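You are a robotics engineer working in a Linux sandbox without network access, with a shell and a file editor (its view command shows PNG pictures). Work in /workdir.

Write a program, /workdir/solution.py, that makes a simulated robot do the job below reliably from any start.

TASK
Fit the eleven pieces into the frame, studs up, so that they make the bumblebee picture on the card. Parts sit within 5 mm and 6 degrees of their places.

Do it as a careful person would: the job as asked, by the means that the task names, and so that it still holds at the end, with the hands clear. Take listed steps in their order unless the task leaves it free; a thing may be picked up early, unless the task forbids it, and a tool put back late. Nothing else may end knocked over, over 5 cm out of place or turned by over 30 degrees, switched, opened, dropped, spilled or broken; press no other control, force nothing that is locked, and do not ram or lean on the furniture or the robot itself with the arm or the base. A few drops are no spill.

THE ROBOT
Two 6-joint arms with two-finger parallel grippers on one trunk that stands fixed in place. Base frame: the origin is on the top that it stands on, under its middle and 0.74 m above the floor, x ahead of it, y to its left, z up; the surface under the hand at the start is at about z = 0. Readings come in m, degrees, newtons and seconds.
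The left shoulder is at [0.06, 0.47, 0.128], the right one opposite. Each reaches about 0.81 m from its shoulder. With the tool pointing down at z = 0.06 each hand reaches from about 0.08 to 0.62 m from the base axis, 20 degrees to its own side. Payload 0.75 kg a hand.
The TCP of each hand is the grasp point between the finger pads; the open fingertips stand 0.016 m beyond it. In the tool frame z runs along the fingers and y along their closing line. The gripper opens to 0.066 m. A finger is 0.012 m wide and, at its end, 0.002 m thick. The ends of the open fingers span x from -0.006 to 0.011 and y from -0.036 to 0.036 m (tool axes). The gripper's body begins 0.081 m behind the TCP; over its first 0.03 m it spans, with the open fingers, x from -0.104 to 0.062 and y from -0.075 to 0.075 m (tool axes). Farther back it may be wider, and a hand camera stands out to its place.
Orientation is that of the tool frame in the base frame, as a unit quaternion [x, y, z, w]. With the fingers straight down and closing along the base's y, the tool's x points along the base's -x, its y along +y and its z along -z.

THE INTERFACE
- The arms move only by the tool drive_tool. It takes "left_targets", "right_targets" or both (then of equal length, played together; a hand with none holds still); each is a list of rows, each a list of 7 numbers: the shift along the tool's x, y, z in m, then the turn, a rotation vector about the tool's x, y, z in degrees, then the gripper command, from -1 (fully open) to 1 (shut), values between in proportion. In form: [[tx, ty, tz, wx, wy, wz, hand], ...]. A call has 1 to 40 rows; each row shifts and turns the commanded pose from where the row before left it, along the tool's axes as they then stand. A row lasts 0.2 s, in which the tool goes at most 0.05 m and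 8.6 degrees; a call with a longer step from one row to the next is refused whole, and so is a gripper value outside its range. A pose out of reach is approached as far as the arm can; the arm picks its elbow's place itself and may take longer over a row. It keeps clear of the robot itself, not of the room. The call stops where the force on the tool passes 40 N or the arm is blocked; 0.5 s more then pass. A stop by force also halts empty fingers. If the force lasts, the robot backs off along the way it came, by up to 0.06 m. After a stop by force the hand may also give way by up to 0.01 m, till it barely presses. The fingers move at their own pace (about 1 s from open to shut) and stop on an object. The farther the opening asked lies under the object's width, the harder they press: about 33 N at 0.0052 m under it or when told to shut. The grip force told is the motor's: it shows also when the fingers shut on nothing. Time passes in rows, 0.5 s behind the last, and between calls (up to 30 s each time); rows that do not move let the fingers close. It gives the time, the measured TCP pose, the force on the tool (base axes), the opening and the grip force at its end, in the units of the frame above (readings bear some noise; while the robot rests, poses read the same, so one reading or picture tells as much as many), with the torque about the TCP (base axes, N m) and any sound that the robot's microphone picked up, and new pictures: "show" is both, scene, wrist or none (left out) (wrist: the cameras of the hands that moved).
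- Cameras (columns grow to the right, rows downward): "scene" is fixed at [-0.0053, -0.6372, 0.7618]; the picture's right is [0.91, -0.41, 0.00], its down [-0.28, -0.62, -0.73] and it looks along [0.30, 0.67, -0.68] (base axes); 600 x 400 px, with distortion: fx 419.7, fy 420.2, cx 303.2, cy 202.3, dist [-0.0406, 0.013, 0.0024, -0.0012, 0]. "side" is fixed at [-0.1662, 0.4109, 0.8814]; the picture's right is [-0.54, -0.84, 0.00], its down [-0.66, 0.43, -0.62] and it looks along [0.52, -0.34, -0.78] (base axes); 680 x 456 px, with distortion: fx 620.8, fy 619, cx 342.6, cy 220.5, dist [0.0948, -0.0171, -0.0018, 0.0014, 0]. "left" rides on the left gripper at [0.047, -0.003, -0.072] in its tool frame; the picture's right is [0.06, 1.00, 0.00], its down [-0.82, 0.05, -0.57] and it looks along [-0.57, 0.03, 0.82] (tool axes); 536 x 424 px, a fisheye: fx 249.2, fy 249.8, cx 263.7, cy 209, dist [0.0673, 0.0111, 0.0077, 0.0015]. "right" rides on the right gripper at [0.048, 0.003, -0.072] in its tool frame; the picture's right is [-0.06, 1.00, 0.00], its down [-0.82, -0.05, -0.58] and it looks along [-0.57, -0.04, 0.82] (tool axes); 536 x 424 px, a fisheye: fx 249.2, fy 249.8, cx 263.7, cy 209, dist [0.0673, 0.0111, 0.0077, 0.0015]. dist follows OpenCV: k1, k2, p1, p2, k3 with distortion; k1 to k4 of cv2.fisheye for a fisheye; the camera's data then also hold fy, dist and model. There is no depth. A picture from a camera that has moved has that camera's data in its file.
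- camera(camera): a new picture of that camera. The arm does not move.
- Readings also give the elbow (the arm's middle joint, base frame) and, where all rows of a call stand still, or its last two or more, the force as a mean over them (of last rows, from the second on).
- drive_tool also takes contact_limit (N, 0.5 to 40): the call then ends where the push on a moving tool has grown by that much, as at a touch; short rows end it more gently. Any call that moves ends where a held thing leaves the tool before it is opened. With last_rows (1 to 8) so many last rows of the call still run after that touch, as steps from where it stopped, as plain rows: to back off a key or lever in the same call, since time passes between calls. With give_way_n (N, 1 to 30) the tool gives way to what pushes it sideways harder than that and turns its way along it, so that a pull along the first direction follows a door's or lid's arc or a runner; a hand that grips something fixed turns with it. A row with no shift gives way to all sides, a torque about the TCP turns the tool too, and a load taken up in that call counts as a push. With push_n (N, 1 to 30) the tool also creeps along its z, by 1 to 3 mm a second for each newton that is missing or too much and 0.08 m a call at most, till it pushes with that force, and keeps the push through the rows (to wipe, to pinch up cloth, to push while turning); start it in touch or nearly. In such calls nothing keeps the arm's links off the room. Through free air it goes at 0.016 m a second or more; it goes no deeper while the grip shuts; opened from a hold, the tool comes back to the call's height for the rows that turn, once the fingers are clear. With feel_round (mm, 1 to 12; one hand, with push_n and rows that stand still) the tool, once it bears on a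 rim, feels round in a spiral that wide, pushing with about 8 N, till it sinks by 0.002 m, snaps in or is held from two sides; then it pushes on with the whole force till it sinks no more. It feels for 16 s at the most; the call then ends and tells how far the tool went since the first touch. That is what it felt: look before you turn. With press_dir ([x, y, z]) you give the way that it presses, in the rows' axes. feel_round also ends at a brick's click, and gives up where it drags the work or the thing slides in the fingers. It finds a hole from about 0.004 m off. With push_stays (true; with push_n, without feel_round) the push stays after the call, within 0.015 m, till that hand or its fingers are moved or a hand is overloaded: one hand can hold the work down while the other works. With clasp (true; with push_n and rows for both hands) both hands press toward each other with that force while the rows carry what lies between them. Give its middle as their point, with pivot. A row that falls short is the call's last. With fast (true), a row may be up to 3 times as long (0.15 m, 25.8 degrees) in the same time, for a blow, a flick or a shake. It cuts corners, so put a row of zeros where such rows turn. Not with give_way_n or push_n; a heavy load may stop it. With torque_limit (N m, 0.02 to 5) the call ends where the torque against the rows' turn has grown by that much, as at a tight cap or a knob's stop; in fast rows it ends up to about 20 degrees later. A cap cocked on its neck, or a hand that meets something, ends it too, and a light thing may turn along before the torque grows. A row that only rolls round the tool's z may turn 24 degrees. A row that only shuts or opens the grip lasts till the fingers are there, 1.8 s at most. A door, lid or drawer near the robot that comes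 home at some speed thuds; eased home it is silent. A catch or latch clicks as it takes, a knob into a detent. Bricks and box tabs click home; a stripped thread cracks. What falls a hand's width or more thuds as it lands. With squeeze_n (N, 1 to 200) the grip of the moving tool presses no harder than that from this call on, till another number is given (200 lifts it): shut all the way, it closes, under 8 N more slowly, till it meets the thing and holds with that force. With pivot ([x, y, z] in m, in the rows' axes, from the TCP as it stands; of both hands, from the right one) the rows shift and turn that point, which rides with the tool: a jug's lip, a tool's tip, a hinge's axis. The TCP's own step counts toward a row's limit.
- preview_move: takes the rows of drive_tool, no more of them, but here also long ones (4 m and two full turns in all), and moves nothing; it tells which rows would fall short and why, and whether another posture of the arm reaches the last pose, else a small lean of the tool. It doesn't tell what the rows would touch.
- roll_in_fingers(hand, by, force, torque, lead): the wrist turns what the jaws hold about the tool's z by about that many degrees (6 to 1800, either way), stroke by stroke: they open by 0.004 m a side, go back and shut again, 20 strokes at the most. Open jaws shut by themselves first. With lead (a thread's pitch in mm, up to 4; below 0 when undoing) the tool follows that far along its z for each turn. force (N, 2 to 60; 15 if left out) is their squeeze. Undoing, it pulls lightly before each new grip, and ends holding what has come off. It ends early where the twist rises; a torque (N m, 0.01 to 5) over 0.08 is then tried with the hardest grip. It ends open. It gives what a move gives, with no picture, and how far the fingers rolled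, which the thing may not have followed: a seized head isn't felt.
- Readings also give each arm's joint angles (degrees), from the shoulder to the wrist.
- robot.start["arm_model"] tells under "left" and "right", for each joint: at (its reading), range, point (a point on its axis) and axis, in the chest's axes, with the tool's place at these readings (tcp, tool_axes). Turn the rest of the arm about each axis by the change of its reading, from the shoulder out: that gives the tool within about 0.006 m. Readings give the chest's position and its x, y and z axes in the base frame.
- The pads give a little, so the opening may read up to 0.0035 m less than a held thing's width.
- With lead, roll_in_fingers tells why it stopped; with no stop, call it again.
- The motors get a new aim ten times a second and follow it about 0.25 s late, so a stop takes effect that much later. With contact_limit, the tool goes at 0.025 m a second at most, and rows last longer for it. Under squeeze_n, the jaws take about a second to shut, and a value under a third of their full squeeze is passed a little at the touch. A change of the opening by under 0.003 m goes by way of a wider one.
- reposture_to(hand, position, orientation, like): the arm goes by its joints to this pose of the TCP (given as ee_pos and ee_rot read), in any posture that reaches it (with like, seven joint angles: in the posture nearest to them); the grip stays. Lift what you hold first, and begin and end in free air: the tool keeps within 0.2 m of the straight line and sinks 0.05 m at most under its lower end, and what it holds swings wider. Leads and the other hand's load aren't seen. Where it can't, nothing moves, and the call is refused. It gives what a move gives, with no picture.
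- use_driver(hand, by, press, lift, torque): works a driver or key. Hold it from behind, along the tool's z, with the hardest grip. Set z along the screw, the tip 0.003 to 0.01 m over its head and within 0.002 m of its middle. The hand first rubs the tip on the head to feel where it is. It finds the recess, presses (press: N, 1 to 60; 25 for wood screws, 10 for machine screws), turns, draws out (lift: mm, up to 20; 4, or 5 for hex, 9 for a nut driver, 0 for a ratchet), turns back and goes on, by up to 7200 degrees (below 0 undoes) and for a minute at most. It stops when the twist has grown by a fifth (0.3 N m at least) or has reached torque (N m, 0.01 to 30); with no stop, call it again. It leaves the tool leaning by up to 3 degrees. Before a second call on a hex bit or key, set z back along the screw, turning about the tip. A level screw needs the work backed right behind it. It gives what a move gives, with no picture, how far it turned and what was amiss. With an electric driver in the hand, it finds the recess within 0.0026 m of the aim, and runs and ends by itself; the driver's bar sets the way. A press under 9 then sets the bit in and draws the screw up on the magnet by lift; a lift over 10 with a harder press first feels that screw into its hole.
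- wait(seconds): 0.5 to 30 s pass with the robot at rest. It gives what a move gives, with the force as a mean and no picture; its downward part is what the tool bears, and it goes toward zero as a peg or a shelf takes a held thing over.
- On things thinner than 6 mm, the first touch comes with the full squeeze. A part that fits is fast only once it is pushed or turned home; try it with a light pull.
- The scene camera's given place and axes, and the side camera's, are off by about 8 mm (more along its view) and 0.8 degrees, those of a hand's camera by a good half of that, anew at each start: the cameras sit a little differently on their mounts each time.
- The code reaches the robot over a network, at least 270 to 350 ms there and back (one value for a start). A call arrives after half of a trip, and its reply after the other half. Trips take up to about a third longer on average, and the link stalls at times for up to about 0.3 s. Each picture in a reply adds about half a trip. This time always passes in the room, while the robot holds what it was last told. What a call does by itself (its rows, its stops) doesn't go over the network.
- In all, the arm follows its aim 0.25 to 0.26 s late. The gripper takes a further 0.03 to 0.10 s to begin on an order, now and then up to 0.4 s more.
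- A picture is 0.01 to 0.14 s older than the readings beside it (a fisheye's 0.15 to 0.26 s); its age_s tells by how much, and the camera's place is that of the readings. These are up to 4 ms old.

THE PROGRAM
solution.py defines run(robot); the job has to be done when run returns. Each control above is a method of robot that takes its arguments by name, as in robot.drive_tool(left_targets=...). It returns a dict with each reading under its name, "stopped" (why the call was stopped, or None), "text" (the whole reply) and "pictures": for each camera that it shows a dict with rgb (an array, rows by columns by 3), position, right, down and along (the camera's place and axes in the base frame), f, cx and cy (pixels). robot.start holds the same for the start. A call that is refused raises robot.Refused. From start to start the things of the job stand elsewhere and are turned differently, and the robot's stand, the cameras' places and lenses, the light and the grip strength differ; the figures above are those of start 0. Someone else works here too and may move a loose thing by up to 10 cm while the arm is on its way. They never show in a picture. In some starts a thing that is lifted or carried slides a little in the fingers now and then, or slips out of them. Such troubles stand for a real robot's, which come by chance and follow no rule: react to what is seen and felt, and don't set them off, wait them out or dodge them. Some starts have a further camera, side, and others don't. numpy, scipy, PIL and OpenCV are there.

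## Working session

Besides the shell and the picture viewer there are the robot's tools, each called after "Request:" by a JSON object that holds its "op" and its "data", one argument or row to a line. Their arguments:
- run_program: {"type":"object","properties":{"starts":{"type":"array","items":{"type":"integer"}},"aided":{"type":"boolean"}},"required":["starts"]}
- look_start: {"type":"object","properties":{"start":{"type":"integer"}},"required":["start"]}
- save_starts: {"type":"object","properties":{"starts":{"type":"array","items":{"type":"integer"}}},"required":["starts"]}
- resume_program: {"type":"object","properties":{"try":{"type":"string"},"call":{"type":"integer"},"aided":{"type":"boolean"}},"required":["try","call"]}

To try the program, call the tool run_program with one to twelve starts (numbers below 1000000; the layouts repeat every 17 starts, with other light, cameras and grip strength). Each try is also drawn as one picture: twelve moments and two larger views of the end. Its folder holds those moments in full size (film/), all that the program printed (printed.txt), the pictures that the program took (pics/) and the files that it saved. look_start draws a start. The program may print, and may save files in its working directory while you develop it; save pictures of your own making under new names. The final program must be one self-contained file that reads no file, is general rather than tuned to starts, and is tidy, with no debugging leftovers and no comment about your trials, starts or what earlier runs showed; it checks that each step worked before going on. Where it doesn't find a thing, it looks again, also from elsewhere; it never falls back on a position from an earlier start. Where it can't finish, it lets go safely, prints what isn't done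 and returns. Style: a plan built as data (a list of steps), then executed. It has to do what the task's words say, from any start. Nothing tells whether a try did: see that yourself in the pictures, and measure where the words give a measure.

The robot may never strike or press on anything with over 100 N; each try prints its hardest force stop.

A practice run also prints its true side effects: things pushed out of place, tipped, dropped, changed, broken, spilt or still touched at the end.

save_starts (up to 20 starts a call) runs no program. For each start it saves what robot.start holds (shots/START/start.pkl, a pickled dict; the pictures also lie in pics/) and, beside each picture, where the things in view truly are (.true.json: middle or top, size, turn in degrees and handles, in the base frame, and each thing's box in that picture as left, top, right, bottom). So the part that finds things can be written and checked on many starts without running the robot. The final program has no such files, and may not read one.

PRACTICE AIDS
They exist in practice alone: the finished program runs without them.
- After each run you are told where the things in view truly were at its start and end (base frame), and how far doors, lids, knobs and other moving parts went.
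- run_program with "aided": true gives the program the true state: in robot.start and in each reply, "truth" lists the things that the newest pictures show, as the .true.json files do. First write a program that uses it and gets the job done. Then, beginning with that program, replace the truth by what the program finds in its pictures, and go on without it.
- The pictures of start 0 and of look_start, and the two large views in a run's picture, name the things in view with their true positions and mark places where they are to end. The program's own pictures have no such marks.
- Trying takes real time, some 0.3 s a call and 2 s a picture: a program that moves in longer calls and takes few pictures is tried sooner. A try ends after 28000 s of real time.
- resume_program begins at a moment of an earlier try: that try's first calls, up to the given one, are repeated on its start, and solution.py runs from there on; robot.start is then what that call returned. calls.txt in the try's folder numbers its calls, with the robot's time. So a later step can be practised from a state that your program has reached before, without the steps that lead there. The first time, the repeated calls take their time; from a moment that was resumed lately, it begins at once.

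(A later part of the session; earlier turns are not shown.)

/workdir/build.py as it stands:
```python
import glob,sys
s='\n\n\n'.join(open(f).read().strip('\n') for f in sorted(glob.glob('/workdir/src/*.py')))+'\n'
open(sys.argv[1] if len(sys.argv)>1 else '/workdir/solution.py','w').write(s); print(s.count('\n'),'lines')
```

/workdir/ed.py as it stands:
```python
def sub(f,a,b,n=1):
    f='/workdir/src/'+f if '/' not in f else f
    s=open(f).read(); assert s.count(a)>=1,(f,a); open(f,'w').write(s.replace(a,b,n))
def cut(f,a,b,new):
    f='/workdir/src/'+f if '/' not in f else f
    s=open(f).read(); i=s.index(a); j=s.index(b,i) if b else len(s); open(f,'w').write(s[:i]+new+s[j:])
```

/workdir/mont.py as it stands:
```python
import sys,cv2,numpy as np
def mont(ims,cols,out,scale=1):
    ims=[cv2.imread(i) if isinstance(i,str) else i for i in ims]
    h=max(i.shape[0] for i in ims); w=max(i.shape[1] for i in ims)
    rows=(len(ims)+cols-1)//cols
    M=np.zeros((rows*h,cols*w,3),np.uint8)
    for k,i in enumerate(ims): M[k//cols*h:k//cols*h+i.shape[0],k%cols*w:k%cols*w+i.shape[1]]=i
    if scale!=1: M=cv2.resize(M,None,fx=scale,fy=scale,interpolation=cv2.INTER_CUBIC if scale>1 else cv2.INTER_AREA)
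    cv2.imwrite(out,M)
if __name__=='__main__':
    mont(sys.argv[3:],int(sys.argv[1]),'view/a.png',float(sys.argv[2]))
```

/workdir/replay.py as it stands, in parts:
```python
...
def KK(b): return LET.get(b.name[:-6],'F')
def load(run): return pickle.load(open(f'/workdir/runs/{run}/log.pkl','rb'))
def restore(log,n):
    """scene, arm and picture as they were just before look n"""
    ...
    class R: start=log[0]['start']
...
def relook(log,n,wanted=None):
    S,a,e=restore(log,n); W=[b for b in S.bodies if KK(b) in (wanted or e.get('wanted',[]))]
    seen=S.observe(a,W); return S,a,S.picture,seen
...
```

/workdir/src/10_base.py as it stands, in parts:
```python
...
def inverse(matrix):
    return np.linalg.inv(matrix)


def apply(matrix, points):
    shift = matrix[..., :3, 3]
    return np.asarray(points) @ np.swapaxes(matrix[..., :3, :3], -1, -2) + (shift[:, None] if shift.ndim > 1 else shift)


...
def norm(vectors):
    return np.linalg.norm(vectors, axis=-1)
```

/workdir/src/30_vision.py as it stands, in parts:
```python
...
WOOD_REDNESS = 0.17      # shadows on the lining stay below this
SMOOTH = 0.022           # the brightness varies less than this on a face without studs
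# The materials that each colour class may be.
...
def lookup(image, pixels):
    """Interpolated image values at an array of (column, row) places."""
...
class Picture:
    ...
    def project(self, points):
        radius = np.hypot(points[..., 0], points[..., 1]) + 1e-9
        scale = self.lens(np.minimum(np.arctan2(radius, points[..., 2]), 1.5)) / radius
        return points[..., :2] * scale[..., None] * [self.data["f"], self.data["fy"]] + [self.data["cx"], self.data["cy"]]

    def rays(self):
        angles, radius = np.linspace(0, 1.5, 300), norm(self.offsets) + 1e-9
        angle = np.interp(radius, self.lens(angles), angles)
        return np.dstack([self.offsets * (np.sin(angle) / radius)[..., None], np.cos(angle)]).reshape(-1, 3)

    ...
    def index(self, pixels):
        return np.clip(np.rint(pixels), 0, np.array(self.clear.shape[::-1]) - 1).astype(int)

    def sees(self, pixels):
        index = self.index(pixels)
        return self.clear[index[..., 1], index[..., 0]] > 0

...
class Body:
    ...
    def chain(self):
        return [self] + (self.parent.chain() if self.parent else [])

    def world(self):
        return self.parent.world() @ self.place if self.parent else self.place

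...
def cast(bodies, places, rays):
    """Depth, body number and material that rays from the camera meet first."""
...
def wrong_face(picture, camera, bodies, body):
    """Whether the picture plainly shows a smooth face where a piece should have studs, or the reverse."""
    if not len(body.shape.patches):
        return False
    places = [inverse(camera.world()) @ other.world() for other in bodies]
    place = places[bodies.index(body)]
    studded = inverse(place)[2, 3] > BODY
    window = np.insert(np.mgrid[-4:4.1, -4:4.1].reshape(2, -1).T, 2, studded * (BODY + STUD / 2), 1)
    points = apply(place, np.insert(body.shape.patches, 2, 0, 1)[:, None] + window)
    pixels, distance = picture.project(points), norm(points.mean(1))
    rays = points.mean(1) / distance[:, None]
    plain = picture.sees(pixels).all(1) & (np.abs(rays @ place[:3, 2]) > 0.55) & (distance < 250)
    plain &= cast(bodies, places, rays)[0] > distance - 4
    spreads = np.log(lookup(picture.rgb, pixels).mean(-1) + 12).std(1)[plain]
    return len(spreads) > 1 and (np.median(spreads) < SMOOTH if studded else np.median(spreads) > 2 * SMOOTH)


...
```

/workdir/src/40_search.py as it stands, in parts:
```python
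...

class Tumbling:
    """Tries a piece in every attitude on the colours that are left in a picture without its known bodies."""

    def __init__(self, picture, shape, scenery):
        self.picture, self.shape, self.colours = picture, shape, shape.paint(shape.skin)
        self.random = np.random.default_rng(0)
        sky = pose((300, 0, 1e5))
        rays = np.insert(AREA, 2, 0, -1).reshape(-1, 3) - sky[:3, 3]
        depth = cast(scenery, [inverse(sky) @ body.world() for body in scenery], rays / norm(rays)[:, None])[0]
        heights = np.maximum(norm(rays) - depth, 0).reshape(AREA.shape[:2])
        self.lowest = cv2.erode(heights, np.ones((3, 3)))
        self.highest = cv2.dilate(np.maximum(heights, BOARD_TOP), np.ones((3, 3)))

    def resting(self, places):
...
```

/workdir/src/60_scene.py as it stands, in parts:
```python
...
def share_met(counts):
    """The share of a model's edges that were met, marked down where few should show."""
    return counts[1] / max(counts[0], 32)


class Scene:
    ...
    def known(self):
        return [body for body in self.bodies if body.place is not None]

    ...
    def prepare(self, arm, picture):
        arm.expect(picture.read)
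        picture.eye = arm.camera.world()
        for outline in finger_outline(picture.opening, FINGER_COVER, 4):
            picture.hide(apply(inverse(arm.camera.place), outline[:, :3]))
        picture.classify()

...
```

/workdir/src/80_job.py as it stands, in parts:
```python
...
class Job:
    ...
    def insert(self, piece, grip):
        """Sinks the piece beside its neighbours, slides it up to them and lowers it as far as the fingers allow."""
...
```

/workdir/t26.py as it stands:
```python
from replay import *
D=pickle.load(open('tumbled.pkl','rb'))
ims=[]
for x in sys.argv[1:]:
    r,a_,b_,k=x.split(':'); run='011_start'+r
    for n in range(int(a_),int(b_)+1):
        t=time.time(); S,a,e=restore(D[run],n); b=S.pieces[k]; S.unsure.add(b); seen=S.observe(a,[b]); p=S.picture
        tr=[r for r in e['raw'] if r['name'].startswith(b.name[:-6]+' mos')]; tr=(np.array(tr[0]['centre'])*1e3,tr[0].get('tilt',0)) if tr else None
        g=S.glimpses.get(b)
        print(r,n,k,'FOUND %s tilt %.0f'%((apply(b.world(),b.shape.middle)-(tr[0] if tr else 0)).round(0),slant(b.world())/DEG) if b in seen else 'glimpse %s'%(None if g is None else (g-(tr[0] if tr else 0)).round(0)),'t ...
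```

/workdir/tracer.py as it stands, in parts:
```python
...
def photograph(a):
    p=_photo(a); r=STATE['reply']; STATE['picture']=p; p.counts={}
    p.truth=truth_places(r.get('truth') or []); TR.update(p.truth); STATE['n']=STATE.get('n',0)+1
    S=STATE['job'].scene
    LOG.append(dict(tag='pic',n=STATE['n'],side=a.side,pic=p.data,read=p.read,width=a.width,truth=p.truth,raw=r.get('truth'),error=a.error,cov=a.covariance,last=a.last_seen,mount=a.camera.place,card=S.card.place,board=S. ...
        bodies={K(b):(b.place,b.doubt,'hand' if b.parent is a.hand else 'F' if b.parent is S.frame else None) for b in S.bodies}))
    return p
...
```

View /workdir/view/a.png

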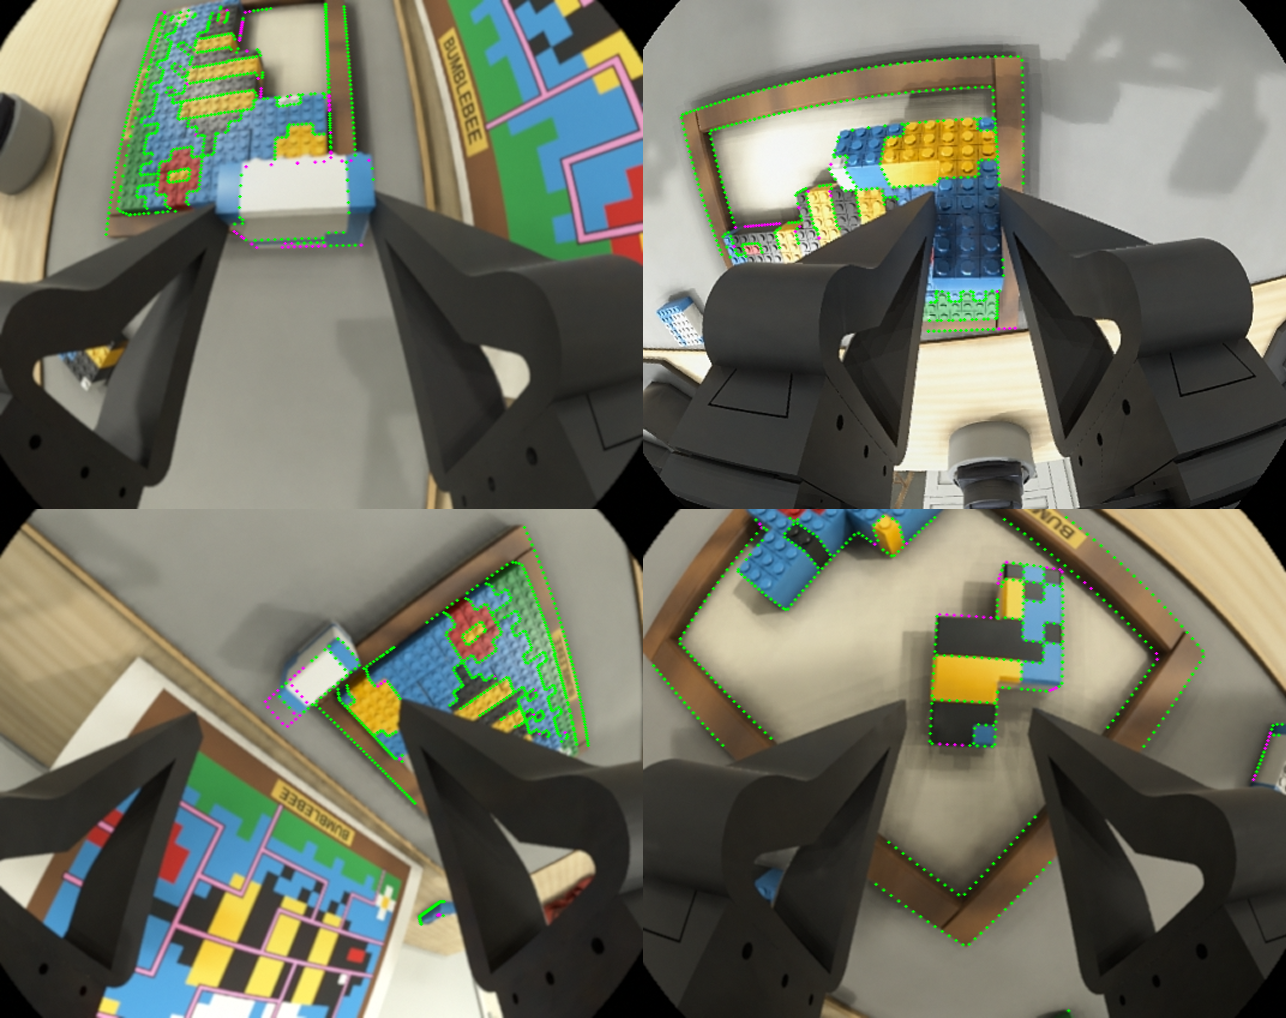

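```bash
cd /workdir && export OMP_NUM_THREADS=1 OPENBLAS_NUM_THREADS=1 && cat > t29.py <<'E'
# stud test statistics: raw spread and spread after removing a smooth surface, for upright and inverted pieces
from replay import *
import dev, glob
def spreads(picture,camera,bodies,body):
    if not len(body.shape.patches): return None
    places=[inverse(camera.world())@o.world() for o in bodies]; place=places[bodies.index(body)]
    studded=inverse(place)[2,3]>BODY
    g=np.mgrid[-4:4.1,-4:4.1].reshape(2,-1).T
    window=np.insert(g,2,studded*(BODY+STUD/2),1)
    points=apply(place,np.insert(body.shape.patches,2,0,1)[:,None]+window)
    pixels,distance=picture.project(points),norm(points.mean(1)); rays=points.mean(1)/distance[:,None]
    plain=picture.sees(pixels).all(1)&(np.abs(rays@place[:3,2])>0.55)&(distance<250)
    plain&=cast(bodies,places,rays)[0]>distance-4
    if plain.sum()<2: return None
    V=np.log(lookup(picture.rgb,pixels).mean(-1)+12)[plain]
    A=np.c_[np.ones(len(g)),g]; R=V-(A@np.linalg.lstsq(A,V.T,rcond=None)[0]).T
    return studded,np.median(V.std(1)),np.median(R.std(1)),plain.sum(),np.median(distance[plain])
out=[]
for run in sys.argv[1:]:
    log=load(run)
    E=[e for e in log if e['tag']=='pic' and e['n']>8]
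    for e in E:
        inv=[r['name'] for r in e['raw'] if r.get('tilt',0)>150]
        if not inv and e['n']%6: continue
        S,a,_=restore(log,e['n']); p=a.photograph(); S.prepare(a,p)
        near=[b for b in S.known() if norm((b.world()-a.hand.place)[:2,3])<200+b.shape.radius]
        bel={l:l.place for b in [a.hand,*near] for l in b.chain()}
        c=fit(p,a.camera,near,bel,WIDE)
        for b,x in zip(near,c):
            if b is not S.frame and share_met(x)>.75:
                s=spreads(p,a.camera,near,b)
                if s:
                    out.append(s)
                    if not s[0] or s[2]<.03: print(run,e['n'],KK(b),np.array(s,float).round(3).tolist())
O=np.array(out,float); U=O[O[:,0]>0]
np.set_printoptions(precision=3); print(len(U),np.percentile(U[:,1:3],[0,1,5,50],axis=0))
E
python t29.py 012_start44 012_start41 012_start42 012_start43 012_start45 012_start40 012_start10
```

```text
012_start44 33 O [0.0, 0.015, 0.005, 2.0, 151.612]
012_start44 34 O [0.0, 0.055, 0.007, 2.0, 107.251]
012_start44 35 O [0.0, 0.005, 0.004, 2.0, 185.536]
012_start44 36 O [0.0, 0.039, 0.006, 2.0, 164.405]
012_start44 37 O [0.0, 0.013, 0.004, 2.0, 117.631]
012_start44 38 O [0.0, 0.042, 0.006, 2.0, 105.179]
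012_start44 108 C [1.0, 0.029, 0.027, 11.0, 156.305]
012_start41 79 S [0.0, 0.002, 0.001, 11.0, 136.002]
012_start41 115 C [0.0, 0.01, 0.005, 11.0, 156.92]
012_start41 116 C [0.0, 0.016, 0.005, 11.0, 111.315]
012_start41 117 C [0.0, 0.021, 0.008, 11.0, 98.251]
012_start42 66 G [0.0, 0.006, 0.003, 12.0, 170.306]
012_start42 67 G [0.0, 0.008, 0.003, 12.0, 122.427]
012_start42 68 G [0.0, 0.009, 0.004, 12.0, 109.081]
012_start45 90 S [1.0, 0.026, 0.025, 12.0, 160.676]
412 [[0.026 0.025]
 [0.043 0.038]
 [0.056 0.05 ]
 [0.119 0.113]]
```

```bash
cd /workdir && export OMP_NUM_THREADS=1 OPENBLAS_NUM_THREADS=1 && python - <<'E'
from ed import *
sub('30_vision.py',"""    window = np.insert(np.mgrid[-4:4.1, -4:4.1].reshape(2, -1).T, 2, studded * (BODY + STUD / 2), 1)
    points = apply(place, np.insert(body.shape.patches, 2, 0, 1)[:, None] + window)
""","""    window = np.mgrid[-4:4.1, -4:4.1].reshape(2, -1).T
    points = apply(place, np.insert(body.shape.patches[:, None] + window, 2, studded * (BODY + STUD / 2), 2))
""")
sub('30_vision.py',"""    spreads = np.log(lookup(picture.rgb, pixels).mean(-1) + 12).std(1)[plain]
""","""    shades = np.log(lookup(picture.rgb, pixels).mean(-1) + 12)[plain]
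    spreads = (shades - shades @ window @ np.linalg.pinv(window)).std(1)
""")
sub('30_vision.py',"SMOOTH = 0.022           # the brightness varies less than this on a face without studs","SMOOTH = 0.013           # on a face without studs the brightness keeps this close to an even slope")
sub('40_search.py',"\n\n\n\n\nclass Tumbling","\n\n\nclass Tumbling")
E
python - <<'E'
from replay import *
for run,n in (('012_start44',34),('012_start45',90),('012_start44',108)):
    log=load(run); t=time.time(); S,a,p,seen=relook(log,n); print(run,n,''.join(map(KK,seen)),[KK(b) for b in S.unsure],time.time()-t)
E
python t26.py 32:60:64:S | cut -c1-150; python build.py; awk 'length>125' solution.py | wc -l; awk 'length>120' solution.py | wc -l; python -c "import solution"
```

```text
012_start44 34 FPON [] 0.2748737335205078
012_start45 90 FSGTOMB [] 0.3297300338745117
012_start44 108 C [] 0.1947321891784668
1817 lines
4
20
Traceback (most recent call last):
  File "/workdir/t26.py", line 7, in <module>
    t=time.time(); S,a,e=restore(D[run],n); b=S.pieces[k]; S.unsure.add(b); seen=S.observe(a,[b]); p=S.picture
                         ~~~~~~~^^^^^^^^^^
  File "/workdir/replay.py", line 7, in restore
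    e=[e for e in log if e['tag']=='pic' and e['n']==n][0]
      ~~~~~~~~~~~~~~~~~~~~~~~~~~~~~~~~~~~~~~~~~~~~~~~~~^^^
IndexError: list index out of range
```

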